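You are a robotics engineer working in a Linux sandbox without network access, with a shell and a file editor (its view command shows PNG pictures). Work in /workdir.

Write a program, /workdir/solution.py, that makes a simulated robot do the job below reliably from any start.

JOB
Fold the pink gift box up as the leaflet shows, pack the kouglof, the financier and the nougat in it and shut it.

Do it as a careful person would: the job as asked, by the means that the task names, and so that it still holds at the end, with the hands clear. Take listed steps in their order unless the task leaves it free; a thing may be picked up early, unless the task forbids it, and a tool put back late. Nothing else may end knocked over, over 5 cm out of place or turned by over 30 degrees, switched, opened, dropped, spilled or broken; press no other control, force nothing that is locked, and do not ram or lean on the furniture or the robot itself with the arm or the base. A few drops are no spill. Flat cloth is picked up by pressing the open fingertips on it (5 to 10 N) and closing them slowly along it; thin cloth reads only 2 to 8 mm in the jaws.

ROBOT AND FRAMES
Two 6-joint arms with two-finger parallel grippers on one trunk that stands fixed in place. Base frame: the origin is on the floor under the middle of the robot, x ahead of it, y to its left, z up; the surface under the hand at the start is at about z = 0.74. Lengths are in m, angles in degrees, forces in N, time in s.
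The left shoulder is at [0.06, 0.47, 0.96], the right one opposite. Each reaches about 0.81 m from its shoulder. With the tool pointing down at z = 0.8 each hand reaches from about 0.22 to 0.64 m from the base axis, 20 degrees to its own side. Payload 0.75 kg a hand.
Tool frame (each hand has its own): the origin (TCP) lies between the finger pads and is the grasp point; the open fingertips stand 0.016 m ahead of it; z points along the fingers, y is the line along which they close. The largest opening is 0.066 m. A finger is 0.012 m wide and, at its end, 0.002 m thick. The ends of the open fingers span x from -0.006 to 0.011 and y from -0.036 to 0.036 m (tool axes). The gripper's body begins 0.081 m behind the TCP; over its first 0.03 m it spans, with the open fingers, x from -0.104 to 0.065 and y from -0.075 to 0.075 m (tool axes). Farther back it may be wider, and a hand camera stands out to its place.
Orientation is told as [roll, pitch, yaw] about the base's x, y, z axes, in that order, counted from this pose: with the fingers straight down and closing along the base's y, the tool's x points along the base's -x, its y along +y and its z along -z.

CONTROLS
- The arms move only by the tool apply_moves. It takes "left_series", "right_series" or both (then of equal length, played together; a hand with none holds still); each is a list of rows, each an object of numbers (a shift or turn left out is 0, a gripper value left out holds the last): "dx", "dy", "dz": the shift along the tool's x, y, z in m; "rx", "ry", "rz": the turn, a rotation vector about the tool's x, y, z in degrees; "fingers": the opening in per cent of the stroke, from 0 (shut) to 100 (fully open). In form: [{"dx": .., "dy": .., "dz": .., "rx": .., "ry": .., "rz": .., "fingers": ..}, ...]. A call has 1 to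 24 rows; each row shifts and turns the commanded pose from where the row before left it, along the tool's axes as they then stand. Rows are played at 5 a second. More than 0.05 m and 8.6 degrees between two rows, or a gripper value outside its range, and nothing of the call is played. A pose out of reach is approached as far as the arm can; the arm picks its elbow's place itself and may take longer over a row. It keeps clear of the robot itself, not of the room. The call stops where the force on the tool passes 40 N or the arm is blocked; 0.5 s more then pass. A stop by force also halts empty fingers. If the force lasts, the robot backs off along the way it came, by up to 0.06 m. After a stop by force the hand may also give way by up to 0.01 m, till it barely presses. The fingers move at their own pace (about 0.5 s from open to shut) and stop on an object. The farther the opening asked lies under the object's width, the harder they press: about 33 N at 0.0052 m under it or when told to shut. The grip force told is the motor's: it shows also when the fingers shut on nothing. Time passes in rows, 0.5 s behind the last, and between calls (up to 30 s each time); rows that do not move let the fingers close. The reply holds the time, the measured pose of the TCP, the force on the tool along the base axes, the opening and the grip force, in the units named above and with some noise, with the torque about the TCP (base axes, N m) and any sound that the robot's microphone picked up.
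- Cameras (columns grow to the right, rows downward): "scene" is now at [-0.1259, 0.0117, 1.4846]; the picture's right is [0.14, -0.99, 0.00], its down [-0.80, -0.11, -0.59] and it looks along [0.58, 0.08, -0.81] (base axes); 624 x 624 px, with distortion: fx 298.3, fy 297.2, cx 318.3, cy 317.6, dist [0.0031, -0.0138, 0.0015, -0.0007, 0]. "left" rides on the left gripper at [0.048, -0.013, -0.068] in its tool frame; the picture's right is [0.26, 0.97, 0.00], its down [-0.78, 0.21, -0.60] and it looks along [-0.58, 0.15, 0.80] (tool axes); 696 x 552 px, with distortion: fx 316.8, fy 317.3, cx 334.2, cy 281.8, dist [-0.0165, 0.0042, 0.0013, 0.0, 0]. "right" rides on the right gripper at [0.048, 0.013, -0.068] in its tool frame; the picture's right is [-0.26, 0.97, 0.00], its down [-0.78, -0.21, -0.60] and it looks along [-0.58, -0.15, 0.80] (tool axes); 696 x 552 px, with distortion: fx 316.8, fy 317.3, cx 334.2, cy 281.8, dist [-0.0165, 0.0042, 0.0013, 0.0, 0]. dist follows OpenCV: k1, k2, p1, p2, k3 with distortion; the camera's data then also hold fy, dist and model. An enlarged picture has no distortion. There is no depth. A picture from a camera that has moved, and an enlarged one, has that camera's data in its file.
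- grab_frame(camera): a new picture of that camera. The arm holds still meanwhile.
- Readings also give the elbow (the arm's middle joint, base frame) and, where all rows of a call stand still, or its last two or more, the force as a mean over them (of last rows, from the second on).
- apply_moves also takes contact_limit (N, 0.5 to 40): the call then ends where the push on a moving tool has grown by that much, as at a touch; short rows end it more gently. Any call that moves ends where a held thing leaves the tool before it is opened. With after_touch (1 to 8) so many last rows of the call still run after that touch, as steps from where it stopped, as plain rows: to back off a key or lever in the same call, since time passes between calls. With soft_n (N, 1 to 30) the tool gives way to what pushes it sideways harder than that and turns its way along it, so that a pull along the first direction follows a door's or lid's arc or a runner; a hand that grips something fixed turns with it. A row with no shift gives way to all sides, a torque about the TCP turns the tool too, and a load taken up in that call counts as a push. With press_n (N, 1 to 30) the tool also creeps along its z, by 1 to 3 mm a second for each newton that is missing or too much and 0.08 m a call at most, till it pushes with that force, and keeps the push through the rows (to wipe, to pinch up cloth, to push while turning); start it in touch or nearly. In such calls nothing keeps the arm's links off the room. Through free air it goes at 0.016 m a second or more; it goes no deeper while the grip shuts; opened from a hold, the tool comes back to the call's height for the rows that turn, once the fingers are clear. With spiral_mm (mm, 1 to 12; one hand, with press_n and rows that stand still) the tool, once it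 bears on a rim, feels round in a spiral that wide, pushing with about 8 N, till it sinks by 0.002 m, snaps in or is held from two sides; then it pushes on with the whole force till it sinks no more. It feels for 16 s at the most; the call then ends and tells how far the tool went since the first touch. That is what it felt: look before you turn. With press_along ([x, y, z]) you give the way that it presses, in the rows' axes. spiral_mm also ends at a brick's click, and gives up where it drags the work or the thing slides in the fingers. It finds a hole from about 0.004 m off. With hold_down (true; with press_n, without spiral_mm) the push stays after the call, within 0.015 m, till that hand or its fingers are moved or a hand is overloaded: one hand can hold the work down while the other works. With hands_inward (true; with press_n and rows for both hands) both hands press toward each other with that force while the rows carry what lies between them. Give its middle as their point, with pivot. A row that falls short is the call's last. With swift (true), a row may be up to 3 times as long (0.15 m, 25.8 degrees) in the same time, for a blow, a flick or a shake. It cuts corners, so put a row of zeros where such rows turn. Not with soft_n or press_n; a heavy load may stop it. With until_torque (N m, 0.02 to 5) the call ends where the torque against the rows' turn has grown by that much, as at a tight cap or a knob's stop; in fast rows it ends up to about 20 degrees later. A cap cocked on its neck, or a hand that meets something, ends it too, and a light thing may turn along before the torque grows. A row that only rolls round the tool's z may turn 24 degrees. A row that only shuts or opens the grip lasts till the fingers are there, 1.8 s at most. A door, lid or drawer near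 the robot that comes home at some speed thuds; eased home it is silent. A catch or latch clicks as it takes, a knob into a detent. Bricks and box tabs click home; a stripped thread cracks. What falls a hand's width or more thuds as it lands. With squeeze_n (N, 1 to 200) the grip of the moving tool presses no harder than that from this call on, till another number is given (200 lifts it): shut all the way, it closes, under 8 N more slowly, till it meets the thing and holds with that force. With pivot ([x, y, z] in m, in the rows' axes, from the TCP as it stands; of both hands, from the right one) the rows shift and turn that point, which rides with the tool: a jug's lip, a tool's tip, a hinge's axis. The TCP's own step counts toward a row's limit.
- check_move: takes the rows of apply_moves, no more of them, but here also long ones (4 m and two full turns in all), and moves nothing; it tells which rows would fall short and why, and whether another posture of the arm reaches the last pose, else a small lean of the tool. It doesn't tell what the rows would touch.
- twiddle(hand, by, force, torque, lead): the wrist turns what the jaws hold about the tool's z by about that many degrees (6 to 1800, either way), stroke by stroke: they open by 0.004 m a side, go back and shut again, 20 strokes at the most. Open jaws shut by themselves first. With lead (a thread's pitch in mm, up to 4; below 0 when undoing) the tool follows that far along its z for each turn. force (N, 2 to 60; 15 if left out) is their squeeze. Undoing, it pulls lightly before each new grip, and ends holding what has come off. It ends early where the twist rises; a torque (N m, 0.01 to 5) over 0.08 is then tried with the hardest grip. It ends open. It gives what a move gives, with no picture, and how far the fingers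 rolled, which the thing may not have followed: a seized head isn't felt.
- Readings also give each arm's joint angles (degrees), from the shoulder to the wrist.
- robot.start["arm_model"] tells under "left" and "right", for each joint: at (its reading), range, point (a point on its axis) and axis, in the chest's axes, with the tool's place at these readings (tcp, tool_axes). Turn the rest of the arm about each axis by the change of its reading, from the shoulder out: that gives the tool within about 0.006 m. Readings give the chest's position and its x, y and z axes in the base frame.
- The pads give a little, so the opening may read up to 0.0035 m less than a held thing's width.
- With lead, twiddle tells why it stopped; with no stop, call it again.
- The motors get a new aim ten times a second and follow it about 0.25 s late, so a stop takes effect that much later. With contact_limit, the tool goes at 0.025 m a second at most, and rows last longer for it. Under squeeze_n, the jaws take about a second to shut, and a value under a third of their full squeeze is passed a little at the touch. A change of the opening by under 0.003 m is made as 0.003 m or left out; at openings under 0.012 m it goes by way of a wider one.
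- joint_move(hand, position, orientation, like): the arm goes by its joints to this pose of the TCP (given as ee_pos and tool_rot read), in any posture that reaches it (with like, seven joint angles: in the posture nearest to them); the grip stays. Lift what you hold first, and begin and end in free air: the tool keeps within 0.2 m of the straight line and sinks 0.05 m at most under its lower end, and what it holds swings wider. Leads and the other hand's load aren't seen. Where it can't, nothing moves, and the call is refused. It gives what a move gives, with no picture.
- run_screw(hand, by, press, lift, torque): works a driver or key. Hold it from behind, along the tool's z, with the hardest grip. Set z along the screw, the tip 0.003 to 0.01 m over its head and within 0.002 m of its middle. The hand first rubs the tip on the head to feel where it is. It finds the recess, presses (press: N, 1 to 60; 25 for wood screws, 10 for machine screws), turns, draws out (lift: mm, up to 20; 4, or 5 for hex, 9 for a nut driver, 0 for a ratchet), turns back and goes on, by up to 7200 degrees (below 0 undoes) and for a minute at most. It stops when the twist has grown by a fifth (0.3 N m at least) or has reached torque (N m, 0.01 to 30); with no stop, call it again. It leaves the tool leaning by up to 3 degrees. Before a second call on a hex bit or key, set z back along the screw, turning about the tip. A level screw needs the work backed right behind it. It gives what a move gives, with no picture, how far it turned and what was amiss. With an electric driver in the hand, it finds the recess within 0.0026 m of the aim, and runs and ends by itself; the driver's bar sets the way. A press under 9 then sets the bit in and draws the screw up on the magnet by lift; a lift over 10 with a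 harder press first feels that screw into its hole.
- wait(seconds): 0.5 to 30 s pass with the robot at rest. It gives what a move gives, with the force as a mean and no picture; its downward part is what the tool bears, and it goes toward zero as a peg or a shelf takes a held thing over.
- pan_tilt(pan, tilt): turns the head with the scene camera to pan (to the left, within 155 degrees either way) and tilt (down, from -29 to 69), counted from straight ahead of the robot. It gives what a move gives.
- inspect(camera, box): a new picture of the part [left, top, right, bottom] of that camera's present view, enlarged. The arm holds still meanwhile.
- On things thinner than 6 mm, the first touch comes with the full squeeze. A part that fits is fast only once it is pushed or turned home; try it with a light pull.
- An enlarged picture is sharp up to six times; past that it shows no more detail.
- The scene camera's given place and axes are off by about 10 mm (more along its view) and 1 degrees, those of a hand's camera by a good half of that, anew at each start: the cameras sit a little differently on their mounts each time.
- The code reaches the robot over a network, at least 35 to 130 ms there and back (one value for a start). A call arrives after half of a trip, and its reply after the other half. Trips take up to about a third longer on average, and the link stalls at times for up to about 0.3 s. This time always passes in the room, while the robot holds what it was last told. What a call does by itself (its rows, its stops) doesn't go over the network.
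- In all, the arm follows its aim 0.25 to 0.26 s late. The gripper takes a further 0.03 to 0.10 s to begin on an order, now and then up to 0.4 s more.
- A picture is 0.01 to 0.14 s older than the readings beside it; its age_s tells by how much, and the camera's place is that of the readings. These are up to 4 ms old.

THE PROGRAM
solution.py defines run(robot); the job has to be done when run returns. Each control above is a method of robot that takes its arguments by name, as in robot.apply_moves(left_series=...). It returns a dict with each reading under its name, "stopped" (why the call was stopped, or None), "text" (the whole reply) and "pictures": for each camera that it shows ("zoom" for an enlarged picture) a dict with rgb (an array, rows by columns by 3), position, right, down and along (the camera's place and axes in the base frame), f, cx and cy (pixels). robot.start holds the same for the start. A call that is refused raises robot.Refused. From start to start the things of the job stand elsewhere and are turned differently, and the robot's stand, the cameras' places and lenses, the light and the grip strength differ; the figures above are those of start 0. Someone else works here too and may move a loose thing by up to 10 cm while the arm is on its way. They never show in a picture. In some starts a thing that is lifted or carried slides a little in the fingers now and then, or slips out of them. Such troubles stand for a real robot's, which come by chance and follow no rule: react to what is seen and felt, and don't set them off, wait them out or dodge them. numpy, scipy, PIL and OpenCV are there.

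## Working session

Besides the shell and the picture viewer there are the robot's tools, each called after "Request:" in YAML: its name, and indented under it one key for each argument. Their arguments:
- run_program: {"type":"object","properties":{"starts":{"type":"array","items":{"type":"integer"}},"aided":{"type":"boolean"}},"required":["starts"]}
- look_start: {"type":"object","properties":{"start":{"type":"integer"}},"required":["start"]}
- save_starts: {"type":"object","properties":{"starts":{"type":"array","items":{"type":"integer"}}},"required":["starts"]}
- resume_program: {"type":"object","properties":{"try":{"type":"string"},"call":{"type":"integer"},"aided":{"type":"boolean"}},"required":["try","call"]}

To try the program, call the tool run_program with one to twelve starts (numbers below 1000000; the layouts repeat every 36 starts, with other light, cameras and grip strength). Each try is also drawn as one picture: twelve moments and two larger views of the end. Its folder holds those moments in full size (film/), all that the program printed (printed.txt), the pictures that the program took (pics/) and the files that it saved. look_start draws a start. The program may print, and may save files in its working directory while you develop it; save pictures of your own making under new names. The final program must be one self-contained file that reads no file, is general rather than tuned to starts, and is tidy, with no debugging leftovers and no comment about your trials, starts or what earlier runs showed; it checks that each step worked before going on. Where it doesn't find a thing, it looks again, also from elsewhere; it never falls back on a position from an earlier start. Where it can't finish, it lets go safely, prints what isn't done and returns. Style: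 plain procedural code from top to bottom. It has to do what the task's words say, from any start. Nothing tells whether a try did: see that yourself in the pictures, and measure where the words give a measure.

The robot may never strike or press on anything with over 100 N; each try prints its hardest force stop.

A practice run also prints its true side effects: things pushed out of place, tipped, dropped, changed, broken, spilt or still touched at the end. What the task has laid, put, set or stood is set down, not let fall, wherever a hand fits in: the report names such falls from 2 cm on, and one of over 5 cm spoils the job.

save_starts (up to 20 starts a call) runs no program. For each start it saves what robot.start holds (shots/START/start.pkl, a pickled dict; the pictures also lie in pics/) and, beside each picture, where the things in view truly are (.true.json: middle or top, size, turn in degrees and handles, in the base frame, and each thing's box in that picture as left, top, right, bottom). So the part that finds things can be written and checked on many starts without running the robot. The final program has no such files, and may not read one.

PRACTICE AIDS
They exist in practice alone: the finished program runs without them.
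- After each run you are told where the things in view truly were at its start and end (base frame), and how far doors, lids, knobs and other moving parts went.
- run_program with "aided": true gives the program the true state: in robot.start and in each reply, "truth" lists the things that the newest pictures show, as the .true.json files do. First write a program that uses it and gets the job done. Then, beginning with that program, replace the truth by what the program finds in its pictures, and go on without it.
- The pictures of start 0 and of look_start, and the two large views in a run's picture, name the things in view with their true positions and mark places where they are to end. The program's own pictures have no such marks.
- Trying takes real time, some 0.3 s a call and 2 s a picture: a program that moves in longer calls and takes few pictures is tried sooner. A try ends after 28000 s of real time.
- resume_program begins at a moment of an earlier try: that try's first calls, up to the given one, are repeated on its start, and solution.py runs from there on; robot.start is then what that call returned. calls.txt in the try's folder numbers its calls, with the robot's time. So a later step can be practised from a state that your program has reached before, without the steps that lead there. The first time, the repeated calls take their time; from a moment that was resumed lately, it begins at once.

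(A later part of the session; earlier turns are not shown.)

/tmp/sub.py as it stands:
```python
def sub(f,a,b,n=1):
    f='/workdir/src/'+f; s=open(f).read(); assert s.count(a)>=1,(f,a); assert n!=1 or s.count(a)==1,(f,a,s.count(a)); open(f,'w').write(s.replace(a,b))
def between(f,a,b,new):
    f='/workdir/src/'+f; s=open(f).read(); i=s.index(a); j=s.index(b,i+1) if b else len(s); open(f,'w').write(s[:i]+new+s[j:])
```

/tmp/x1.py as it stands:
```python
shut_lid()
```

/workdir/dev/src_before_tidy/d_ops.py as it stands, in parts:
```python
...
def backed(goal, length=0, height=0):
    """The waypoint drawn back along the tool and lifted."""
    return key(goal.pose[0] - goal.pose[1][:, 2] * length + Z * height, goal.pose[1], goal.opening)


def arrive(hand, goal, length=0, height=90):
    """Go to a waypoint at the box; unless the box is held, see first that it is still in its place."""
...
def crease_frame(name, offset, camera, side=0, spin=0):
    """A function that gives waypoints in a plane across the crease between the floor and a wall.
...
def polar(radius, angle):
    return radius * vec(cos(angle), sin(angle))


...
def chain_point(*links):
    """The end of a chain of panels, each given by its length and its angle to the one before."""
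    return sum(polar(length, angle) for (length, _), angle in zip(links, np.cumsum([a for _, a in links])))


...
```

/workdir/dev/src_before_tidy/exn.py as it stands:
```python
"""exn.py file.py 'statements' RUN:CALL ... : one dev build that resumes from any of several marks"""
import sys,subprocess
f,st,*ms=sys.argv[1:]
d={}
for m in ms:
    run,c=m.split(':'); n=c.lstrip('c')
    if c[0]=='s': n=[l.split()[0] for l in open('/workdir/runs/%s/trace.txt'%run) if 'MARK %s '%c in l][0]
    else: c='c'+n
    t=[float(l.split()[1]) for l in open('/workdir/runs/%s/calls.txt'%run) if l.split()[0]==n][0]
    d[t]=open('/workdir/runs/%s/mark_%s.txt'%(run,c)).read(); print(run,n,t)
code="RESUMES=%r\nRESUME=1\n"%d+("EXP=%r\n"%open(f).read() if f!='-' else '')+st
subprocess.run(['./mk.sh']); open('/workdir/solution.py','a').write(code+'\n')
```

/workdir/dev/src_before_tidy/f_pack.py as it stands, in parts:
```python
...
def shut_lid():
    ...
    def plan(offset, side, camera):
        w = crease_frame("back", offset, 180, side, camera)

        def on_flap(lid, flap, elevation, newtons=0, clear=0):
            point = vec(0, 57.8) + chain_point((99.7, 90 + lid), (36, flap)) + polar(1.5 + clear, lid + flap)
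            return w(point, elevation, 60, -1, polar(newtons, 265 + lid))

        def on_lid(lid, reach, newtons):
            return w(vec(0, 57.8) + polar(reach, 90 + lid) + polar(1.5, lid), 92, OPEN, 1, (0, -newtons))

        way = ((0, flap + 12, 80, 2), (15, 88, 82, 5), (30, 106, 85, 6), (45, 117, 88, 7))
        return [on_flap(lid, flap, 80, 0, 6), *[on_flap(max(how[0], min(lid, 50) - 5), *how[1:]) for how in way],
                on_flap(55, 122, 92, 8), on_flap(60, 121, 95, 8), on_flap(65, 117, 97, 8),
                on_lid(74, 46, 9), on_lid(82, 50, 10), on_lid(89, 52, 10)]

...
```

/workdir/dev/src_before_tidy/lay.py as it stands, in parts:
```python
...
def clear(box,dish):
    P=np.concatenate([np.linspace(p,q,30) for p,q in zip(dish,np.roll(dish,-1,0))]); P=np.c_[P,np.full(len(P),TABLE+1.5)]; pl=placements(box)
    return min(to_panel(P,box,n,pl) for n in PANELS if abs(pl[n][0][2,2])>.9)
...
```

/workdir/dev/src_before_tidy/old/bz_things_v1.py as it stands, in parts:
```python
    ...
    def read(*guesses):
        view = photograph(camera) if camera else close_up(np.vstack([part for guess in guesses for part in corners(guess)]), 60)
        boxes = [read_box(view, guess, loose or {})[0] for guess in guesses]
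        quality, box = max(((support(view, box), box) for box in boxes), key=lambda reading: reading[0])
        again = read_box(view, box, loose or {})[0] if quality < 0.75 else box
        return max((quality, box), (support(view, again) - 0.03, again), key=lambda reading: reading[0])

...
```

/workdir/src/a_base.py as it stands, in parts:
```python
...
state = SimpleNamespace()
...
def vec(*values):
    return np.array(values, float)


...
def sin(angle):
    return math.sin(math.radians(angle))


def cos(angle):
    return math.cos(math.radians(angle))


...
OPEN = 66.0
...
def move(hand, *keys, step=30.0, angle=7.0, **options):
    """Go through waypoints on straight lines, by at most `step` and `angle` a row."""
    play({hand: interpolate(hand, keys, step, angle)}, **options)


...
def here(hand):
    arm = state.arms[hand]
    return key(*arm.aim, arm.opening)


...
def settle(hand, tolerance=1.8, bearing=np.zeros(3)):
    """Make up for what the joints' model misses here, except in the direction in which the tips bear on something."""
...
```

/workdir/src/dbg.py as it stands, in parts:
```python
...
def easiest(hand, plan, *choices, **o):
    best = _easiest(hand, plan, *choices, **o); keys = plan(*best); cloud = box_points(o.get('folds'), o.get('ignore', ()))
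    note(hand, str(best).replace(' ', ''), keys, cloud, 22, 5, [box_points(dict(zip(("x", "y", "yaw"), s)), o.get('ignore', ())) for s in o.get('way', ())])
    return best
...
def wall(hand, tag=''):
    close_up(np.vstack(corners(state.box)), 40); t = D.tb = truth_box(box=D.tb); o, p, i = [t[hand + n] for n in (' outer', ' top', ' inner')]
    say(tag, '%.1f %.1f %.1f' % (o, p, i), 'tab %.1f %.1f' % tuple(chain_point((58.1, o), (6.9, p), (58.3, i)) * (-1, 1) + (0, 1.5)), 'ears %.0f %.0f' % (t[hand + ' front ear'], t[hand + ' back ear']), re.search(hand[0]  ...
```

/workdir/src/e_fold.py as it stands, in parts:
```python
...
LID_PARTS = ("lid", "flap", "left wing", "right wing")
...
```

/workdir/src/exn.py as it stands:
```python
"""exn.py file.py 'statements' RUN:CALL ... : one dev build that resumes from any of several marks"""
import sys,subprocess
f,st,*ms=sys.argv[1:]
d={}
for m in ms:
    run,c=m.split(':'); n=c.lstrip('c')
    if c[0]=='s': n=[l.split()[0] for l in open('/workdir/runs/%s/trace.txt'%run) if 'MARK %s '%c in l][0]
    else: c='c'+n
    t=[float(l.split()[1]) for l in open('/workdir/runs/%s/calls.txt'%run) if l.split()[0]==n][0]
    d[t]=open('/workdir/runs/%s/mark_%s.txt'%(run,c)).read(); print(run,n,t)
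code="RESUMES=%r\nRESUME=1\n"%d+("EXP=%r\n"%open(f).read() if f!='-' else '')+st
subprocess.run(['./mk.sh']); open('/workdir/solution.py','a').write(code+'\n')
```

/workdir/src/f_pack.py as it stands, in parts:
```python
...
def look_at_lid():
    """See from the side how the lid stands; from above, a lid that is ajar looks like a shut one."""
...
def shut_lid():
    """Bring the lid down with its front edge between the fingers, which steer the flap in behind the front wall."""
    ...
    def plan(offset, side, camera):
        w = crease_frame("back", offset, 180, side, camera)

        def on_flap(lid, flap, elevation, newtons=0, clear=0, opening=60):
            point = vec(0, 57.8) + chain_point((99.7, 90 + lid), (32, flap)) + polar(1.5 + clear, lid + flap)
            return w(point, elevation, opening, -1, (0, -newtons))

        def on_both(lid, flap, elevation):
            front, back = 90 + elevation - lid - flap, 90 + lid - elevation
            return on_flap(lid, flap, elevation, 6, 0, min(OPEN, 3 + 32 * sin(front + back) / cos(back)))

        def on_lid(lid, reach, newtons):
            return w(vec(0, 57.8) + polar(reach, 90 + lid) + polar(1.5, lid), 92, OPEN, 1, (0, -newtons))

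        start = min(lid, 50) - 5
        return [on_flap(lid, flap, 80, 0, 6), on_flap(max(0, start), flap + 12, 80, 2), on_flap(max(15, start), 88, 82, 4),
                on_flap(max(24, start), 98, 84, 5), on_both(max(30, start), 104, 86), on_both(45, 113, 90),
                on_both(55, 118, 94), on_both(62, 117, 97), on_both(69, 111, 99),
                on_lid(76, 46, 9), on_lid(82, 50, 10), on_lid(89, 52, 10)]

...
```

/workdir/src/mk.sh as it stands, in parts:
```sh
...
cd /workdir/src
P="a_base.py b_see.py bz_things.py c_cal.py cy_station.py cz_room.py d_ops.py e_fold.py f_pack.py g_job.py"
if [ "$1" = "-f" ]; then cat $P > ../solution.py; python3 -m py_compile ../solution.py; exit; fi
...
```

Request:
resume_program:
  try: "115_start24"
  call: 943
  aided: true

```text
start 24: the program ran to its end; ended at 1740 s after 35 calls; force stops 0; side effects: none; picture: runs/118_start24/film.png
truly, at the start (base frame, m): pink gift box middle [0.268, 0.226, 0.741], turned -104.0 degrees; kouglof middle [0.431, -0.071, 0.755], turned 126.0 degrees; pink gift box inside top [0.272, 0.225, 0.743], turned -104.0 degrees; financier middle [0.366, -0.118, 0.753], turned 126.0 degrees; nougat middle [0.301, -0.164, 0.754], turned 126.0 degrees; pink gift box back wall middle [0.346, 0.206, 0.741], turned to -0.0 degrees (shut 90.0, open 0.0); gold cake dish middle [0.366, -0.118, 0.744], turned 126.0 degrees; pink gift box lid middle [0.423, 0.186, 0.741], turned to -0.0 degrees (shut 90.0, open 0.0); pink gift box left back ear middle [0.376, 0.329, 0.741], turned to 0.0 degrees (shut 90.0, open 0.0); pink gift box right inner wall middle [0.218, 0.031, 0.741], turned to 0.0 degrees (shut 90.0, open 0.0); pink gift box left lid wing middle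 [0.452, 0.3, 0.741], turned to 0.0 degrees (shut 90.0, open 0.0); pink gift box left outer wall middle [0.302, 0.359, 0.741], turned to -0.0 degrees (shut 90.0, open 0.0); pink gift box right wall top middle [0.226, 0.061, 0.741], turned to -0.0 degrees (shut 90.0, open 0.0); pink gift box right back ear middle [0.313, 0.083, 0.741], turned to 0.0 degrees (shut 90.0, open 0.0); pink gift box front wall middle [0.19, 0.246, 0.741], turned to 0.0 degrees (shut 90.0, open 0.0); pink gift box left wall top middle [0.31, 0.39, 0.741], turned to -0.0 degrees (shut 90.0, open 0.0)
truly, at the end (base frame, m): pink gift box middle [0.331, 0.114, 0.741], turned -87.0 degrees; pink gift box left lid wing middle [0.324, 0.208, 0.813], turned to 97.2 degrees (shut 90.0, open 0.0); pink gift box left wall top middle [0.326, 0.219, 0.8], turned to 88.8 degrees (shut 90.0, open 0.0); pink gift box left outer wall middle [0.325, 0.223, 0.771], turned to 89.5 degrees (shut 90.0, open 0.0); pink gift box left front ear middle [0.297, 0.218, 0.769], turned to 89.4 degrees (shut 90.0, open 0.0); pink gift box tuck flap middle [0.277, 0.111, 0.856], turned to 46.2 degrees (shut 90.0, open 0.0); pink gift box lid middle [0.342, 0.115, 0.83], turned to 51.4 degrees (shut 90.0, open 0.0); pink gift box front wall middle [0.28, 0.111, 0.77], turned to 90.6 degrees (shut 90.0, open 0.0); pink gift box back wall middle [0.382, 0.117, 0.771], turned to 91.2 degrees (shut 90.0, open 0.0); twine spool middle [0.315, -0.34, 0.757], turned 180.0 degrees; twine spool middle [0.435, -0.34, 0.757], turned 180.0 degrees; pink gift box right lid wing middle [0.334, 0.019, 0.813], turned to 95.6 degrees (shut 90.0, open 0.0); pink gift box right wall top middle [0.337, 0.009, 0.799], turned to 94.7 degrees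 (shut 90.0, open 0.0); pink gift box right inner wall middle [0.337, 0.013, 0.771], turned to 84.6 degrees (shut 90.0, open 0.0); pink gift box right front ear middle [0.308, 0.008, 0.769], turned to 89.5 degrees (shut 90.0, open 0.0); slate platter middle [0.385, 0.62, 0.743], turned -90.0 degrees
truly, parts that move: pink gift box back wall turns from 90 (shut) to 0 (open) degrees: -0 at the start, -0 to 91.3 on the way, 91.2 at the end; pink gift box lid turns from 90 (shut) to 0 (open) degrees: -0 at the start, -27.3 to 86.1 on the way, 51.4 at the end; pink gift box left back ear turns from 90 (shut) to 0 (open) degrees: 0 at the start, 0 to 89.5 on the way, 89.5 at the end; pink gift box right inner wall turns from 90 (shut) to 0 (open) degrees: 0 at the start, 0 to 84.6 on the way, 84.6 at the end; pink gift box left lid wing turns from 90 (shut) to 0 (open) degrees: 0 at the start, 0 to 97.2 on the way, 97.2 at the end; pink gift box left outer wall turns from 90 (shut) to 0 (open) degrees: -0 at the start, -0 to 89.5 on the way, 89.5 at the end; pink gift box right wall top turns from 90 (shut) to 0 (open) degrees: -0 at the start, -0 to 95 on the way, 94.7 at the end; pink gift box right back ear turns from 90 (shut) to 0 (open) degrees: 0 at the start, 0 to 89.5 on the way, 89.5 at the end
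shut_lid
    L26 (337 111 -85) front 90 back 91 flap 59 lfe 90 lbe 90 lw 99 lo 90 lt 87 li 92 rfe 89 rbe 90 rw 95 ro 90 rt 95 ri 84 l[39 56 171 e -1 3 -1 F 4 4 1 g60] r[100 -19 61 e -0 -4 -3 F -1 0 13 g0]
    L26 (337 111 -85) lid 20 flap 80 l[39 22 149 e -1 -2 2 F 1 1 4 g60] r[100 -19 61 e -0 -4 -3 F -2 1 13 g0]
    L26 (337 111 -85) lid 31 flap 89 l[39 8 134 e -1 -5 1 F 1 -0 6 g60] r[100 -19 61 e -0 -4 -3 F -1 1 12 g0]
    L26 (338 111 -85) lid 39 flap 93 l[39 -9 124 e -1 -6 -0 F 2 -0 4 g41] r[100 -19 61 e -1 -4 -3 F -2 0 12 g0]
    L26 (338 111 -85) lid 57 l[39 -22 99 e -1 -12 -4 F -2 -4 8 g45] r[100 -19 61 e -1 -4 -3 F -1 1 13 g0]
    L26 (338 111 -85) lid 70 flap 82 rw 104 l[40 -26 84 e -0 -14 -5 F -0 -5 7 g49] r[100 -19 61 e -0 -4 -3 F -1 1 13 g0]
    L26 (338 111 -85) lid 77 flap 77 rw 117 l[39 -26 75 e -1 -13 -4 F 0 -4 6 g53] r[100 -19 61 e -0 -4 -3 F 0 2 14 g0]
    L26 (338 111 -86) back 89 lid 84 flap 63 rw 99 l[40 -25 67 e -0 -12 -3 F -2 -4 10 g63] r[102 -16 61 e 2 -1 -3 F -1 1 12 g0]
    L27 (341 110 -85) flap 58 rw 96 l[40 -24 65 e -0 -12 -5 F 1 -2 6 g63] r[141 -12 134 e -5 3 11 F -2 2 -2 g0]
    L29 (340 114 -85) back 91 flap 43 l[37 -27 66 e -3 6 4 F -3 1 18 g66] r[141 -12 134 e -5 3 11 F -2 2 -3 g0]
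    L30 (331 114 -87) lid 63 flap 46 l[39 -34 102 e -1 -1 -0 F -1 -0 -0 g66] r[141 -12 134 e -5 2 11 F -2 2 -1 g0]
    look (331 114 -87) lid 51 | q 0.63
```

View /tmp/o.png

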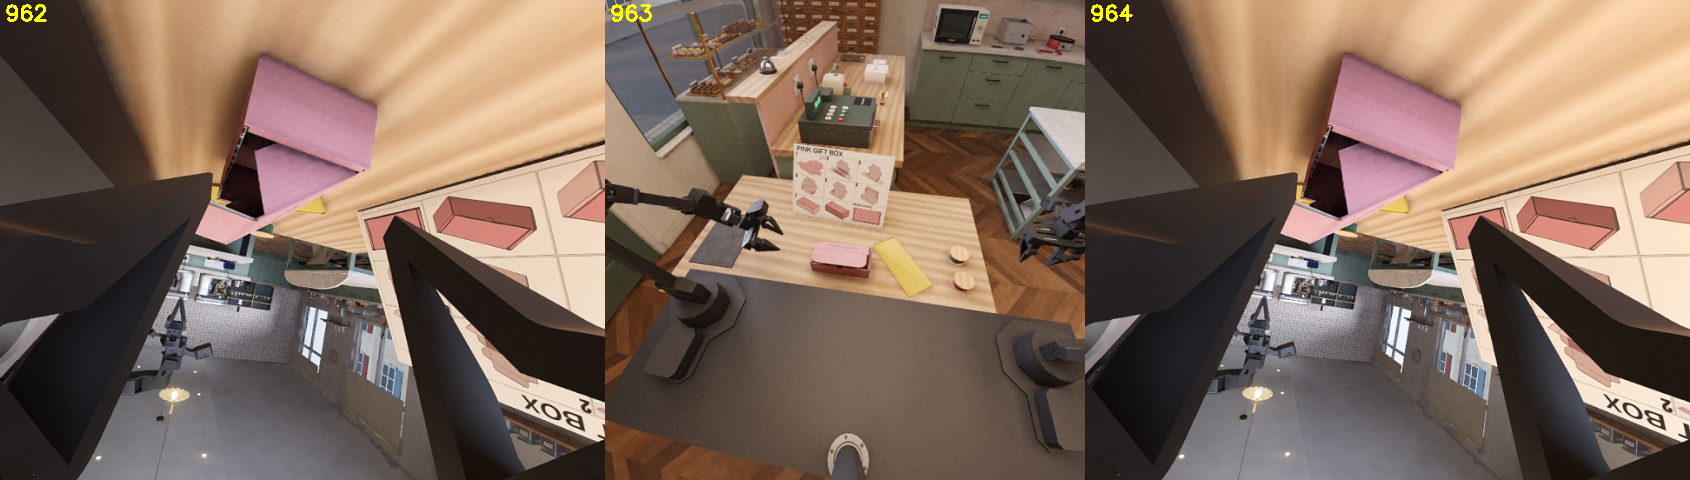

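```bash
cd /workdir/src; python3 - <<'EOF'
exec(open('/tmp/sub.py').read())
sub('f_pack.py','return w(point, elevation, opening, -1, (0, -newtons))','return w(point, elevation, opening, -1, polar(newtons, 265 + lid))')
sub('f_pack.py','return on_flap(lid, flap, elevation, 6, 0, min(OPEN, 3 + 32 * sin(front + back) / cos(back)))','return on_flap(lid, flap, elevation, min(8, 4 + lid / 13), 0, min(OPEN, 3 + 34 * sin(front + back) / cos(back)))')
sub('f_pack.py','(32, flap))','(34, flap))')
sub('f_pack.py','88, 82, 4)','88, 82, 5)')
sub('f_pack.py','98, 84, 5), on_both(max(30, start), 104, 86), on_both(45, 113, 90)','99, 84, 6), on_both(max(32, start), 107, 86), on_both(45, 115, 90)')
sub('f_pack.py','on_both(55, 118, 94), on_both(62, 117, 97), on_both(69, 111, 99)','on_both(55, 120, 95), on_both(62, 119, 98), on_both(68, 114, 100)')
EOF
python3 exn.py /tmp/x1.py "QUIET=2500; D.trace={'shut_lid'}" 115_start24:943 115_start29:981 115_start20:896 115_start22:732 2>&1 | tail -1
```

```text
115_start22 732 1241.5
```

Request:
resume_program:
  try: "115_start24"
  call: 943
  aided: true

```text
start 24: the program ran to its end; ended at 1754 s after 40 calls; force stops 0; side effects: none; picture: runs/119_start24/film.png
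truly, at the start (base frame, m): pink gift box middle [0.268, 0.226, 0.741], turned -104.0 degrees; kouglof middle [0.431, -0.071, 0.755], turned 126.0 degrees; pink gift box inside top [0.272, 0.225, 0.743], turned -104.0 degrees; financier middle [0.366, -0.118, 0.753], turned 126.0 degrees; nougat middle [0.301, -0.164, 0.754], turned 126.0 degrees; pink gift box back wall middle [0.346, 0.206, 0.741], turned to -0.0 degrees (shut 90.0, open 0.0); gold cake dish middle [0.366, -0.118, 0.744], turned 126.0 degrees; pink gift box lid middle [0.423, 0.186, 0.741], turned to -0.0 degrees (shut 90.0, open 0.0); pink gift box left back ear middle [0.376, 0.329, 0.741], turned to 0.0 degrees (shut 90.0, open 0.0); pink gift box right inner wall middle [0.218, 0.031, 0.741], turned to 0.0 degrees (shut 90.0, open 0.0); pink gift box left lid wing middle [0.452, 0.3, 0.741], turned to 0.0 degrees (shut 90.0, open 0.0); pink gift box left outer wall middle [0.302, 0.359, 0.741], turned to -0.0 degrees (shut 90.0, open 0.0); pink gift box right wall top middle [0.226, 0.061, 0.741], turned to -0.0 degrees (shut 90.0, open 0.0); pink gift box right back ear middle [0.313, 0.083, 0.741], turned to 0.0 degrees (shut 90.0, open 0.0); pink gift box front wall middle [0.19, 0.246, 0.741], turned to 0.0 degrees (shut 90.0, open 0.0); pink gift box left wall top middle [0.31, 0.39, 0.741], turned to -0.0 degrees (shut 90.0, open 0.0)
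truly, at the end (base frame, m): pink gift box middle [0.294, 0.109, 0.741], turned -91.0 degrees; kouglof middle [0.303, 0.11, 0.754], turned 36.0 degrees; pink gift box inside top [0.298, 0.109, 0.743], turned -91.0 degrees; financier middle [0.302, 0.165, 0.752], turned -171.0 degrees; nougat middle [0.309, 0.054, 0.753], turned -92.0 degrees; twine spool middle [0.315, -0.34, 0.757], turned 180.0 degrees; pink gift box left lid wing middle [0.32, 0.203, 0.847], turned to 96.8 degrees (shut 90.0, open 0.0); pink gift box left wall top middle [0.296, 0.214, 0.8], turned to 88.8 degrees (shut 90.0, open 0.0); twine spool middle [0.435, -0.34, 0.757], turned 180.0 degrees; pink gift box left outer wall middle [0.296, 0.217, 0.771], turned to 89.5 degrees (shut 90.0, open 0.0); pink gift box left front ear middle [0.267, 0.214, 0.769], turned to 89.4 degrees (shut 90.0, open 0.0); pink gift box left inner wall middle [0.296, 0.21, 0.771], turned to 90.5 degrees (shut 90.0, open 0.0); slate platter middle [0.385, 0.62, 0.743], turned -90.0 degrees; pink gift box tuck flap middle [0.309, 0.108, 0.904], turned to 70.0 degrees (shut 90.0, open 0.0); pink gift box lid middle [0.34, 0.108, 0.849], turned to 6.5 degrees (shut 90.0, open 0.0); pink gift box front wall middle [0.243, 0.109, 0.77], turned to 89.9 degrees (shut 90.0, open 0.0)
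truly, parts that move: pink gift box back wall turns from 90 (shut) to 0 (open) degrees: -0 at the start, -0 to 91.3 on the way, 90.4 at the end; pink gift box lid turns from 90 (shut) to 0 (open) degrees: -0 at the start, -27.3 to 36.2 on the way, 6.5 at the end; pink gift box left back ear turns from 90 (shut) to 0 (open) degrees: 0 at the start, 0 to 89.4 on the way, 89.4 at the end; pink gift box right inner wall turns from 90 (shut) to 0 (open) degrees: 0 at the start, 0 to 84.5 on the way, 84.5 at the end; pink gift box left lid wing turns from 90 (shut) to 0 (open) degrees: 0 at the start, 0 to 97.2 on the way, 96.8 at the end; pink gift box left outer wall turns from 90 (shut) to 0 (open) degrees: -0 at the start, -0 to 89.5 on the way, 89.5 at the end; pink gift box right wall top turns from 90 (shut) to 0 (open) degrees: -0 at the start, -0 to 95 on the way, 94.7 at the end; pink gift box right back ear turns from 90 (shut) to 0 (open) degrees: 0 at the start, 0 to 89.5 on the way, 89.5 at the end
shut_lid
    L26 (337 111 -85) front 90 back 91 flap 59 lfe 90 lbe 90 lw 99 lo 90 lt 87 li 92 rfe 89 rbe 90 rw 95 ro 90 rt 95 ri 84 l[39 56 172 e -1 4 -0 F 3 4 0 g60] r[100 -19 61 e -0 -4 -3 F -1 1 13 g0]
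    L26 (337 111 -85) lid 18 flap 86 l[39 24 149 e -1 2 2 F 2 1 5 g60] r[100 -19 61 e -0 -4 -3 F -1 1 12 g0]
    L26 (337 111 -85) lid 27 flap 100 l[39 14 134 e -1 2 2 F 1 -0 6 g60] r[100 -19 61 e -1 -4 -3 F -2 0 12 g0]
    L26 (337 111 -85) lid 34 flap 113 l[40 1 123 e -0 4 3 F 1 -0 6 g44] r[100 -19 61 e -1 -4 -3 F -1 1 14 g0]
    L26 (337 111 -85) flap 127 l[40 2 103 e -0 10 3 F 1 -2 6 g46] r[100 -19 61 e -0 -4 -3 F -2 1 11 g0]
    L26 (337 111 -85) lid 36 flap 133 l[38 4 93 e -2 15 6 F 3 0 5 g48] r[100 -19 61 e -1 -4 -3 F -1 2 13 g0]
    L26 (337 111 -85) lid 30 flap 129 l[38 11 84 e -2 23 6 F 2 2 9 g53] r[100 -19 61 e -1 -4 -3 F -2 1 13 g0]
    L26 (337 111 -85) lid 21 flap 79 l[35 15 75 e -5 26 5 F 1 3 5 g62] r[100 -19 61 e -1 -4 -3 F -1 -1 12 g0]
    L27 (337 111 -85)  l[35 15 74 e -5 26 5 F -1 1 9 g62] r[141 -13 133 e -5 2 10 F -2 2 -2 g0]
    L29 (316 107 -89) lid 18 flap 76 l[39 -11 77 e -1 23 15 F 0 6 31 g66] r[142 -13 133 e -4 2 10 F -2 2 -1 g0]
    L30 (293 104 -89) lid 12 l[41 -33 101 e 1 1 -1 F -1 1 -2 g65] r[142 -14 133 e -4 1 10 F -2 3 -2 g0]
#979 NOT DONE stage 16 the box is not in sight
```

```bash
cd /workdir/src; python3 - <<'EOF'
exec(open('/tmp/sub.py').read())
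between('f_pack.py','def shut_lid','def press_lid','''def shut_lid():
    """Bring the lid down with its front edge between the fingers, which steer the flap in behind the front wall."""
    lid, flap = state.box["back"] + state.box["lid"] - 90, state.box["flap"]

    def plan(offset, side, camera):
        w = crease_frame("back", offset, 180, side, camera)

        def on_flap(lid, flap, elevation, newtons=0, clear=0, opening=56):
            point = vec(0, 57.8) + chain_point((99.7, 90 + lid), (32, flap)) + polar(1.5 + clear, lid + flap)
            return w(point, elevation, opening, -1, polar(newtons, 268 + 0.7 * lid))

        def on_both(lid):
            flap, elevation = np.interp(lid, (30, 55, 68), (105, 119, 113)), 74 + 0.38 * lid
            return on_flap(lid, flap, elevation, 7, 0, 2 + 32 * sin(flap) / sin(elevation - lid))

        def on_lid(lid, reach, newtons):
            return w(vec(0, 57.8) + polar(reach, 90 + lid) + polar(1.5, lid), 92, OPEN, 1, (0, -newtons))

        start = min(lid, 50) - 5
        return [on_flap(lid, flap, 80, 0, 6), on_flap(max(0, start), flap + 12, 80, 2), on_flap(max(15, start), 88, 82, 5),
                on_flap(max(24, start), 99, 84, 6), *map(on_both, np.linspace(max(30, start), 68, 8)),
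                on_lid(76, 46, 9), on_lid(82, 50, 10), on_lid(89, 52, 10)]

    keys = plan(*easiest("left", lambda *how: plan(*how)[::2], (50, 40, 30), (8, 0, 16), (180, 0), ignore=[*LID_PARTS, "front"]))
    arrive("left", keys[0], 50, 0)
    move("left", *keys[1:3], step=6)
    for waypoint in keys[3:-3]:
        move("left", waypoint, step=4)
        settle("left", 3)
    move("right", backed(here("right"), 20, 6), backed(here("right"), 60, 20), step=8)
    state.holds.clear()
    move("left", *keys[-3:], keys[-1], step=4)
    move("left", backed(here("left"), 0, 40), step=10)
    state.box.update(lid=60, flap=60)
    look_at_lid()


''')
EOF
python3 exn.py /tmp/x1.py "QUIET=2500; D.trace={'shut_lid'}" 115_start24:943 115_start29:981 115_start20:896 115_start22:732 2>&1 | tail -1
```

```text
115_start22 732 1241.5
```

Request:
resume_program:
  try: "115_start24"
  call: 943
  aided: true

```text
start 24: the program ran to its end; ended at 1746 s after 44 calls; force stops 0; side effects: none; picture: runs/120_start24/film.png
truly, at the start (base frame, m): pink gift box middle [0.268, 0.226, 0.741], turned -104.0 degrees; kouglof middle [0.431, -0.071, 0.755], turned 126.0 degrees; pink gift box inside top [0.272, 0.225, 0.743], turned -104.0 degrees; financier middle [0.366, -0.118, 0.753], turned 126.0 degrees; nougat middle [0.301, -0.164, 0.754], turned 126.0 degrees; pink gift box back wall middle [0.346, 0.206, 0.741], turned to -0.0 degrees (shut 90.0, open 0.0); gold cake dish middle [0.366, -0.118, 0.744], turned 126.0 degrees; pink gift box lid middle [0.423, 0.186, 0.741], turned to -0.0 degrees (shut 90.0, open 0.0); pink gift box left back ear middle [0.376, 0.329, 0.741], turned to 0.0 degrees (shut 90.0, open 0.0); pink gift box right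 inner wall middle [0.218, 0.031, 0.741], turned to 0.0 degrees (shut 90.0, open 0.0); pink gift box left lid wing middle [0.452, 0.3, 0.741], turned to 0.0 degrees (shut 90.0, open 0.0); pink gift box left outer wall middle [0.302, 0.359, 0.741], turned to -0.0 degrees (shut 90.0, open 0.0); pink gift box right wall top middle [0.226, 0.061, 0.741], turned to -0.0 degrees (shut 90.0, open 0.0); pink gift box right back ear middle [0.313, 0.083, 0.741], turned to 0.0 degrees (shut 90.0, open 0.0); pink gift box front wall middle [0.19, 0.246, 0.741], turned to 0.0 degrees (shut 90.0, open 0.0); pink gift box left wall top middle [0.31, 0.39, 0.741], turned to -0.0 degrees (shut 90.0, open 0.0)
truly, at the end (base frame, m): pink gift box middle [0.328, 0.111, 0.741], turned -90.0 degrees; pink gift box left wall top middle [0.328, 0.216, 0.8], turned to 88.7 degrees (shut 90.0, open 0.0); pink gift box left outer wall middle [0.328, 0.22, 0.771], turned to 89.5 degrees (shut 90.0, open 0.0); pink gift box left front ear middle [0.299, 0.216, 0.769], turned to 89.4 degrees (shut 90.0, open 0.0); pink gift box left inner wall middle [0.328, 0.212, 0.771], turned to 90.5 degrees (shut 90.0, open 0.0); pink gift box left lid wing middle [0.329, 0.205, 0.776], turned to 97.2 degrees (shut 90.0, open 0.0); pink gift box lid middle [0.328, 0.111, 0.797], turned to 91.4 degrees (shut 90.0, open 0.0); pink gift box front wall middle [0.276, 0.111, 0.77], turned to 89.2 degrees (shut 90.0, open 0.0); pink gift box tuck flap middle [0.279, 0.111, 0.769], turned to 88.2 degrees (shut 90.0, open 0.0); pink gift box back wall middle [0.379, 0.111, 0.771], turned to 91.3 degrees (shut 90.0, open 0.0); twine spool middle [0.315, -0.34, 0.757], turned 180.0 degrees; twine spool middle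 [0.435, -0.34, 0.757], turned 180.0 degrees; pink gift box right lid wing middle [0.329, 0.016, 0.776], turned to 95.6 degrees (shut 90.0, open 0.0); pink gift box right wall top middle [0.328, 0.006, 0.799], turned to 94.8 degrees (shut 90.0, open 0.0); pink gift box right inner wall middle [0.328, 0.01, 0.771], turned to 84.5 degrees (shut 90.0, open 0.0); slate platter middle [0.385, 0.62, 0.743], turned -90.0 degrees
truly, parts that move: pink gift box back wall turns from 90 (shut) to 0 (open) degrees: -0 at the start, -0 to 91.3 on the way, 91.3 at the end; pink gift box lid turns from 90 (shut) to 0 (open) degrees: -0 at the start, -27.3 to 91.4 on the way, 91.4 at the end; pink gift box left back ear turns from 90 (shut) to 0 (open) degrees: 0 at the start, 0 to 89.5 on the way, 89.5 at the end; pink gift box right inner wall turns from 90 (shut) to 0 (open) degrees: 0 at the start, 0 to 84.5 on the way, 84.5 at the end; pink gift box left lid wing turns from 90 (shut) to 0 (open) degrees: 0 at the start, 0 to 97.2 on the way, 97.2 at the end; pink gift box left outer wall turns from 90 (shut) to 0 (open) degrees: -0 at the start, -0 to 89.5 on the way, 89.5 at the end; pink gift box right wall top turns from 90 (shut) to 0 (open) degrees: -0 at the start, -0 to 95 on the way, 94.8 at the end; pink gift box right back ear turns from 90 (shut) to 0 (open) degrees: 0 at the start, 0 to 89.5 on the way, 89.5 at the end
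shut_lid
    L25 (337 111 -85) front 90 back 91 lid 18 flap 84 lfe 90 lbe 90 lw 97 lo 90 lt 87 li 92 rfe 89 rbe 90 rw 95 ro 90 rt 95 ri 84 l[39 25 150 e -1 2 2 F -1 1 5 g56] r[100 -19 61 e -0 -4 -3 F -2 1 13 g0]
    L27 (337 111 -85) lid 29 flap 97 l[38 11 135 e -2 0 2 F -1 -1 8 g56] r[100 -19 61 e -0 -4 -3 F -1 1 12 g0]
    L27 (338 111 -85) lid 37 flap 106 l[38 -2 124 e -2 -0 0 F 2 -1 5 g40] r[100 -19 61 e -1 -4 -3 F -2 0 12 g0]
    L27 (338 111 -85) lid 44 l[39 -8 116 e -1 -2 -1 F -1 -3 6 g41] r[100 -19 61 e -1 -4 -3 F -1 1 14 g0]
    L27 (338 111 -85) lid 51 flap 110 l[39 -12 106 e -1 -3 -2 F 1 -4 5 g41] r[100 -19 61 e -1 -4 -3 F -1 -0 12 g0]
    L27 (345 110 -88)  l[39 -6 103 e -1 5 2 F -1 -3 6 g44] r[100 -19 61 e -0 -4 -3 F -0 1 12 g0]
    L27 (346 110 -88) lid 55 flap 113 l[39 -10 94 e -1 2 1 F -4 -2 10 g44] r[100 -19 61 e -0 -4 -3 F -0 -0 13 g0]
    L27 (346 110 -88) lid 62 flap 107 rw 100 l[40 -13 87 e -0 -0 1 F -2 -3 8 g48] r[100 -19 61 e -0 -4 -3 F -1 1 13 g0]
    L27 (346 110 -88) lid 66 l[40 -14 82 e 0 0 3 F -2 -3 8 g52] r[100 -19 61 e -0 -4 -3 F -1 0 12 g0]
    L27 (346 110 -89) lid 72 flap 102 rw 107 l[41 -12 73 e 1 1 2 F -2 -3 8 g58] r[100 -19 61 e -0 -4 -3 F 1 -1 13 g0]
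    L29 (346 110 -88) lid 75 rw 96 l[41 -13 71 e 1 1 -0 F -1 -2 6 g58] r[141 -13 132 e -5 2 9 F -2 3 -1 g0]
    L31 (330 111 -89) lid 91 flap 88 l[39 -35 62 e -1 -1 -0 F -6 0 17 g66] r[141 -14 132 e -5 1 9 F -1 2 -2 g0]
    L32 (328 111 -90)  l[44 -40 100 e 4 -6 -2 F 0 1 -2 g66] r[142 -14 132 e -4 1 9 F -1 2 -2 g0]
    look (328 111 -90)  | q 0.89
```

```bash
cd /workdir/src; python3 - <<'EOF'
exec(open('/tmp/sub.py').read())
sub('f_pack.py','''            point = vec(0, 57.8) + chain_point((99.7, 90 + lid), (32, flap)) + polar(1.5 + clear, lid + flap)
''','''            reach = np.interp(flap, (70, 105), (42, 33))
            point = vec(0, 57.8) + chain_point((99.7, 90 + lid), (reach, flap)) + polar(1.5 + clear, lid + flap)
''')
sub('f_pack.py','flap + 12, 80, 2)','flap + 9, 80, 2)')
sub('f_pack.py','88, 82, 5)','86, 82, 4)')
sub('f_pack.py','99, 84, 6)','98, 84, 5)')
sub('f_pack.py','elevation, 7, 0, 2 + 32','elevation, 6.5, 0, 2 + 32')
sub('f_pack.py','268 + 0.7 * lid','268 + 0.75 * lid')
EOF
python3 exn.py /tmp/x1.py "QUIET=2500; D.trace={'shut_lid'}" 115_start24:943 115_start29:981 115_start20:896 115_start22:732 2>&1 | tail -1
```

```text
115_start22 732 1241.5
```

Request:
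resume_program:
  try: "115_start24"
  call: 943
  aided: true

```text
start 24: the program ran to its end; ended at 1746 s after 44 calls; force stops 0; side effects: none; picture: runs/121_start24/film.png
truly, at the start (base frame, m): pink gift box middle [0.268, 0.226, 0.741], turned -104.0 degrees; kouglof middle [0.431, -0.071, 0.755], turned 126.0 degrees; pink gift box inside top [0.272, 0.225, 0.743], turned -104.0 degrees; financier middle [0.366, -0.118, 0.753], turned 126.0 degrees; nougat middle [0.301, -0.164, 0.754], turned 126.0 degrees; pink gift box back wall middle [0.346, 0.206, 0.741], turned to -0.0 degrees (shut 90.0, open 0.0); gold cake dish middle [0.366, -0.118, 0.744], turned 126.0 degrees; pink gift box lid middle [0.423, 0.186, 0.741], turned to -0.0 degrees (shut 90.0, open 0.0); pink gift box left back ear middle [0.376, 0.329, 0.741], turned to 0.0 degrees (shut 90.0, open 0.0); pink gift box right inner wall middle [0.218, 0.031, 0.741], turned to 0.0 degrees (shut 90.0, open 0.0); pink gift box left lid wing middle [0.452, 0.3, 0.741], turned to 0.0 degrees (shut 90.0, open 0.0); pink gift box left outer wall middle [0.302, 0.359, 0.741], turned to -0.0 degrees (shut 90.0, open 0.0); pink gift box right wall top middle [0.226, 0.061, 0.741], turned to -0.0 degrees (shut 90.0, open 0.0); pink gift box right back ear middle [0.313, 0.083, 0.741], turned to 0.0 degrees (shut 90.0, open 0.0); pink gift box front wall middle [0.19, 0.246, 0.741], turned to 0.0 degrees (shut 90.0, open 0.0); pink gift box left wall top middle [0.31, 0.39, 0.741], turned to -0.0 degrees (shut 90.0, open 0.0)
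truly, at the end (base frame, m): pink gift box middle [0.314, 0.112, 0.741], turned -88.0 degrees; pink gift box left wall top middle [0.31, 0.217, 0.8], turned to 88.7 degrees (shut 90.0, open 0.0); pink gift box left outer wall middle [0.309, 0.22, 0.771], turned to 89.5 degrees (shut 90.0, open 0.0); pink gift box left inner wall middle [0.31, 0.213, 0.771], turned to 90.5 degrees (shut 90.0, open 0.0); pink gift box left lid wing middle [0.311, 0.206, 0.776], turned to 96.7 degrees (shut 90.0, open 0.0); pink gift box left front ear middle [0.28, 0.216, 0.769], turned to 89.4 degrees (shut 90.0, open 0.0); pink gift box lid middle [0.314, 0.112, 0.797], turned to 91.4 degrees (shut 90.0, open 0.0); pink gift box tuck flap middle [0.265, 0.11, 0.769], turned to 88.1 degrees (shut 90.0, open 0.0); pink gift box front wall middle [0.262, 0.11, 0.77], turned to 89.2 degrees (shut 90.0, open 0.0); pink gift box back wall middle [0.364, 0.114, 0.771], turned to 91.2 degrees (shut 90.0, open 0.0); twine spool middle [0.315, -0.34, 0.757], turned 180.0 degrees; twine spool middle [0.435, -0.34, 0.757], turned 180.0 degrees; pink gift box right lid wing middle [0.318, 0.017, 0.776], turned to 95.5 degrees (shut 90.0, open 0.0); pink gift box right wall top middle [0.318, 0.007, 0.799], turned to 94.6 degrees (shut 90.0, open 0.0); pink gift box right inner wall middle [0.317, 0.011, 0.771], turned to 84.6 degrees (shut 90.0, open 0.0); pink gift box right front ear middle [0.288, 0.006, 0.769], turned to 89.4 degrees (shut 90.0, open 0.0)
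truly, parts that move: pink gift box back wall turns from 90 (shut) to 0 (open) degrees: -0 at the start, -0 to 91.3 on the way, 91.2 at the end; pink gift box lid turns from 90 (shut) to 0 (open) degrees: -0 at the start, -27.3 to 91.5 on the way, 91.4 at the end; pink gift box left back ear turns from 90 (shut) to 0 (open) degrees: 0 at the start, 0 to 89.4 on the way, 89.4 at the end; pink gift box right inner wall turns from 90 (shut) to 0 (open) degrees: 0 at the start, 0 to 84.6 on the way, 84.6 at the end; pink gift box left lid wing turns from 90 (shut) to 0 (open) degrees: 0 at the start, 0 to 97.2 on the way, 96.7 at the end; pink gift box left outer wall turns from 90 (shut) to 0 (open) degrees: -0 at the start, -0 to 89.5 on the way, 89.5 at the end; pink gift box right wall top turns from 90 (shut) to 0 (open) degrees: -0 at the start, -0 to 95 on the way, 94.6 at the end; pink gift box right back ear turns from 90 (shut) to 0 (open) degrees: 0 at the start, 0 to 89.5 on the way, 89.5 at the end
shut_lid
    L26 (337 111 -85) front 90 back 91 lid 17 flap 86 lfe 90 lbe 90 lw 97 lo 90 lt 87 li 92 rfe 89 rbe 90 rw 95 ro 90 rt 95 ri 84 l[40 17 148 e -0 1 1 F 1 2 4 g56] r[100 -19 61 e -0 -4 -3 F -2 2 13 g0]
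    L28 (337 111 -85) lid 25 flap 102 l[40 10 132 e -0 1 -0 F 0 -0 5 g56] r[100 -19 61 e -0 -4 -3 F -1 0 12 g0]
    L28 (337 111 -85) lid 31 flap 111 l[40 -1 123 e -0 2 -1 F 2 -1 4 g40] r[100 -19 61 e -0 -4 -3 F -2 -0 12 g0]
    L28 (337 111 -85) lid 34 l[40 -4 117 e -0 3 2 F 1 -1 5 g40] r[100 -19 61 e -0 -4 -3 F -1 2 13 g0]
    L28 (337 111 -85) lid 39 flap 116 l[40 -7 111 e 0 2 3 F 1 -0 6 g40] r[100 -19 61 e -0 -4 -3 F -1 -1 12 g0]
    L28 (337 111 -85) lid 49 flap 123 l[40 -9 96 e 0 2 -3 F -1 -1 8 g43] r[100 -20 61 e -0 -5 -3 F -0 -1 11 g0]
    L28 (337 111 -85) lid 52 l[40 -11 93 e 0 2 1 F -1 -3 9 g44] r[100 -20 61 e -0 -5 -3 F -0 -1 12 g0]
    L28 (337 111 -85) lid 58 flap 120 l[41 -12 87 e 1 1 2 F -4 -3 13 g48] r[100 -19 61 e -0 -4 -3 F 1 0 13 g0]
    L28 (337 111 -85) lid 63 flap 117 l[41 -13 81 e 1 1 4 F -4 -5 12 g52] r[100 -19 61 e 0 -4 -3 F 1 0 14 g0]
    L28 (337 111 -85) lid 76 flap 105 rw 109 l[41 -15 70 e 1 -2 -0 F -1 -4 10 g59] r[101 -19 61 e 0 -4 -3 F 0 0 12 g0]
    L30 (338 111 -85) flap 108 rw 96 l[41 -15 70 e 1 -1 -1 F -1 -2 7 g58] r[142 -14 132 e -4 1 9 F -3 2 -2 g0]
    L32 (325 112 -85) front 86 lid 92 flap 88 l[37 -30 62 e -3 3 0 F -5 1 22 g64] r[143 -14 132 e -3 1 9 F -2 3 -1 g0]
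    L33 (314 112 -88) front 89 l[41 -41 98 e 1 -7 -4 F -1 -1 -2 g66] r[143 -14 132 e -3 1 9 F -2 2 -2 g0]
    look (314 112 -88)  | q 0.88  flap 78!88
```

Request:
resume_program:
  try: "115_start29"
  call: 981
  aided: true

```text
start 29: the program ran to its end; ended at 1755 s after 43 calls; force stops 1, the hardest at 40 N; side effects: none; picture: runs/122_start29/film.png
truly, at the start (base frame, m): pink gift box middle [0.286, 0.088, 0.741], turned -88.0 degrees; kouglof middle [0.42, -0.115, 0.755], turned 180.0 degrees; pink gift box inside top [0.29, 0.088, 0.743], turned -88.0 degrees; financier middle [0.419, -0.195, 0.753], turned 180.0 degrees; nougat middle [0.418, -0.275, 0.754], turned 180.0 degrees; gold cake dish middle [0.419, -0.195, 0.744], turned 180.0 degrees; pink gift box right inner wall middle [0.294, -0.113, 0.741], turned to 0.0 degrees (shut 90.0, open 0.0); pink gift box right wall top middle [0.293, -0.082, 0.741], turned to -0.0 degrees (shut 90.0, open 0.0); pink gift box right back ear middle [0.37, -0.036, 0.741], turned to 0.0 degrees (shut 90.0, open 0.0); pink gift box right outer wall middle [0.292, -0.05, 0.741], turned to -0.0 degrees (shut 90.0, open 0.0); pink gift box right lid wing middle [0.45, -0.024, 0.741], turned to 0.0 degrees (shut 90.0, open 0.0); pink gift box right front ear middle [0.212, -0.043, 0.741], turned to -0.0 degrees (shut 90.0, open 0.0); pink gift box front wall middle [0.206, 0.085, 0.741], turned to 0.0 degrees (shut 90.0, open 0.0); pink gift box back wall middle [0.367, 0.091, 0.741], turned to -0.0 degrees (shut 90.0, open 0.0); twine spool middle [0.315, -0.44, 0.757], turned 180.0 degrees; twine spool middle [0.435, -0.44, 0.757], turned 180.0 degrees
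truly, at the end (base frame, m): pink gift box middle [0.344, 0.114, 0.742], turned -92.0 degrees; kouglof middle [0.357, 0.111, 0.755], turned -147.0 degrees; pink gift box inside top [0.348, 0.114, 0.743], turned -92.0 degrees; nougat middle [0.357, 0.055, 0.754], turned -95.0 degrees; pink gift box left lid wing middle [0.361, 0.232, 0.832], turned to -3.0 degrees (shut 90.0, open 0.0); pink gift box left wall top middle [0.348, 0.219, 0.799], turned to 94.9 degrees (shut 90.0, open 0.0); pink gift box left front ear middle [0.32, 0.221, 0.769], turned to 89.4 degrees (shut 90.0, open 0.0); pink gift box left outer wall middle [0.348, 0.223, 0.771], turned to 89.6 degrees (shut 90.0, open 0.0); pink gift box tuck flap middle [0.292, 0.117, 0.859], turned to 48.0 degrees (shut 90.0, open 0.0); pink gift box lid middle [0.356, 0.114, 0.831], turned to 49.1 degrees (shut 90.0, open 0.0); pink gift box front wall middle [0.293, 0.117, 0.77], turned to 90.4 degrees (shut 90.0, open 0.0); twine spool middle [0.315, -0.44, 0.757], turned 180.0 degrees; pink gift box back wall middle [0.395, 0.112, 0.771], turned to 91.2 degrees (shut 90.0, open 0.0); slate platter middle [0.385, 0.52, 0.743], turned -90.0 degrees; twine spool middle [0.435, -0.44, 0.757], turned 180.0 degrees; pink gift box right lid wing middle [0.338, 0.02, 0.815], turned to 97.6 degrees (shut 90.0, open 0.0)
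truly, parts that move: pink gift box right inner wall turns from 90 (shut) to 0 (open) degrees: 0 at the start, -26.7 to 110.6 on the way, 92.8 at the end; pink gift box right wall top turns from 90 (shut) to 0 (open) degrees: -0 at the start, -3.1 to 94.5 on the way, 86.5 at the end; pink gift box right back ear turns from 90 (shut) to 0 (open) degrees: 0 at the start, -50 to 141.3 on the way, 89.5 at the end; pink gift box right outer wall turns from 90 (shut) to 0 (open) degrees: -0 at the start, -0.1 to 94.4 on the way, 89.5 at the end; pink gift box right lid wing turns from 90 (shut) to 0 (open) degrees: 0 at the start, -1.9 to 164.5 on the way, 97.6 at the end; pink gift box right front ear turns from 90 (shut) to 0 (open) degrees: -0 at the start, -27.8 to 161.2 on the way, 89.4 at the end; pink gift box front wall turns from 90 (shut) to 0 (open) degrees: 0 at the start, 0 to 148.3 on the way, 90.4 at the end; pink gift box back wall turns from 90 (shut) to 0 (open) degrees: -0 at the start, -0 to 152.4 on the way, 91.2 at the end
shut_lid
    L26 (342 114 -85) front 90 back 91 lid 18 flap 79 lfe 90 lbe 90 lw 20 lo 90 lt 87 li 92 rfe 90 rbe 90 rw 98 ro 90 rt 86 ri 93 l[38 15 148 e -2 -1 1 F 2 -0 4 g56] r[119 -27 27 e 19 -13 -38 F 0 -0 1 g0]
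    L28 (342 114 -85) lid 25 flap 96 l[38 8 131 e -2 -1 -1 F 2 0 4 g56] r[119 -28 27 e 19 -13 -39 F 0 -1 -0 g0]
    L28 (349 114 -84) lid 30 l[38 2 125 e -2 5 2 F 4 3 4 g40] r[119 -28 27 e 19 -13 -39 F 1 0 1 g0]
    L28 (348 115 -84) lid 38 lt 91 l[39 -5 119 e -1 2 3 F -0 0 9 g40] r[119 -28 27 e 19 -13 -39 F 1 -0 0 g0]
    L28 (352 115 -83) lid 48 flap 89 l[41 -9 109 e 1 1 1 F 1 -0 6 g40] r[120 -28 26 e 19 -13 -39 F -0 -0 0 g0]
    L28 (355 114 -83) lid 53 flap 82 lt 94 l[41 -11 102 e 1 0 2 F 2 -0 5 g44] r[120 -28 26 e 19 -13 -39 F 1 0 1 g0]
    L28 (360 116 -82) lid 64 flap 71 l[40 -12 91 e 0 0 -1 F 1 -1 6 g44] r[120 -28 26 e 19 -13 -40 F 0 0 0 g0]
    L28 (364 117 -83) lid 70 flap 63 l[39 -11 82 e -1 2 -2 F -0 -2 5 g47] r[120 -28 26 e 19 -13 -40 F -0 -1 0 g0]
    L28 (364 117 -82) flap 58 l[40 -12 79 e -0 2 1 F -1 -1 4 g52] r[120 -28 26 e 19 -14 -40 F 0 -0 1 g0]
    L28 (365 117 -82) lid 75 flap 56 l[40 -12 73 e 0 1 2 F -0 -0 4 g58] r[120 -28 26 e 19 -14 -40 F 0 -1 0 g0]
    L30 (365 117 -82)  l[40 -13 72 e 0 1 2 F -1 -1 4 g58] r[150 -18 112 e 4 -3 -13 F -2 2 -4 g0]
    L32 (351 116 -89) lid 86 flap 43 l[39 -35 64 e -1 -1 2 F -4 1 14 g66] r[151 -18 112 e 4 -4 -12 F -3 3 -2 g0]
    L33 (343 113 -92) lid 58 flap 47 l[42 -42 104 e 2 -9 2 F 1 -0 -1 g66] r[151 -18 112 e 5 -3 -12 F -2 2 -2 g0]
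    look (344 114 -92) lid 49 lw -3 li 84 | q 0.88  lid 93!49 flap 83!48 lw 98!-3
```

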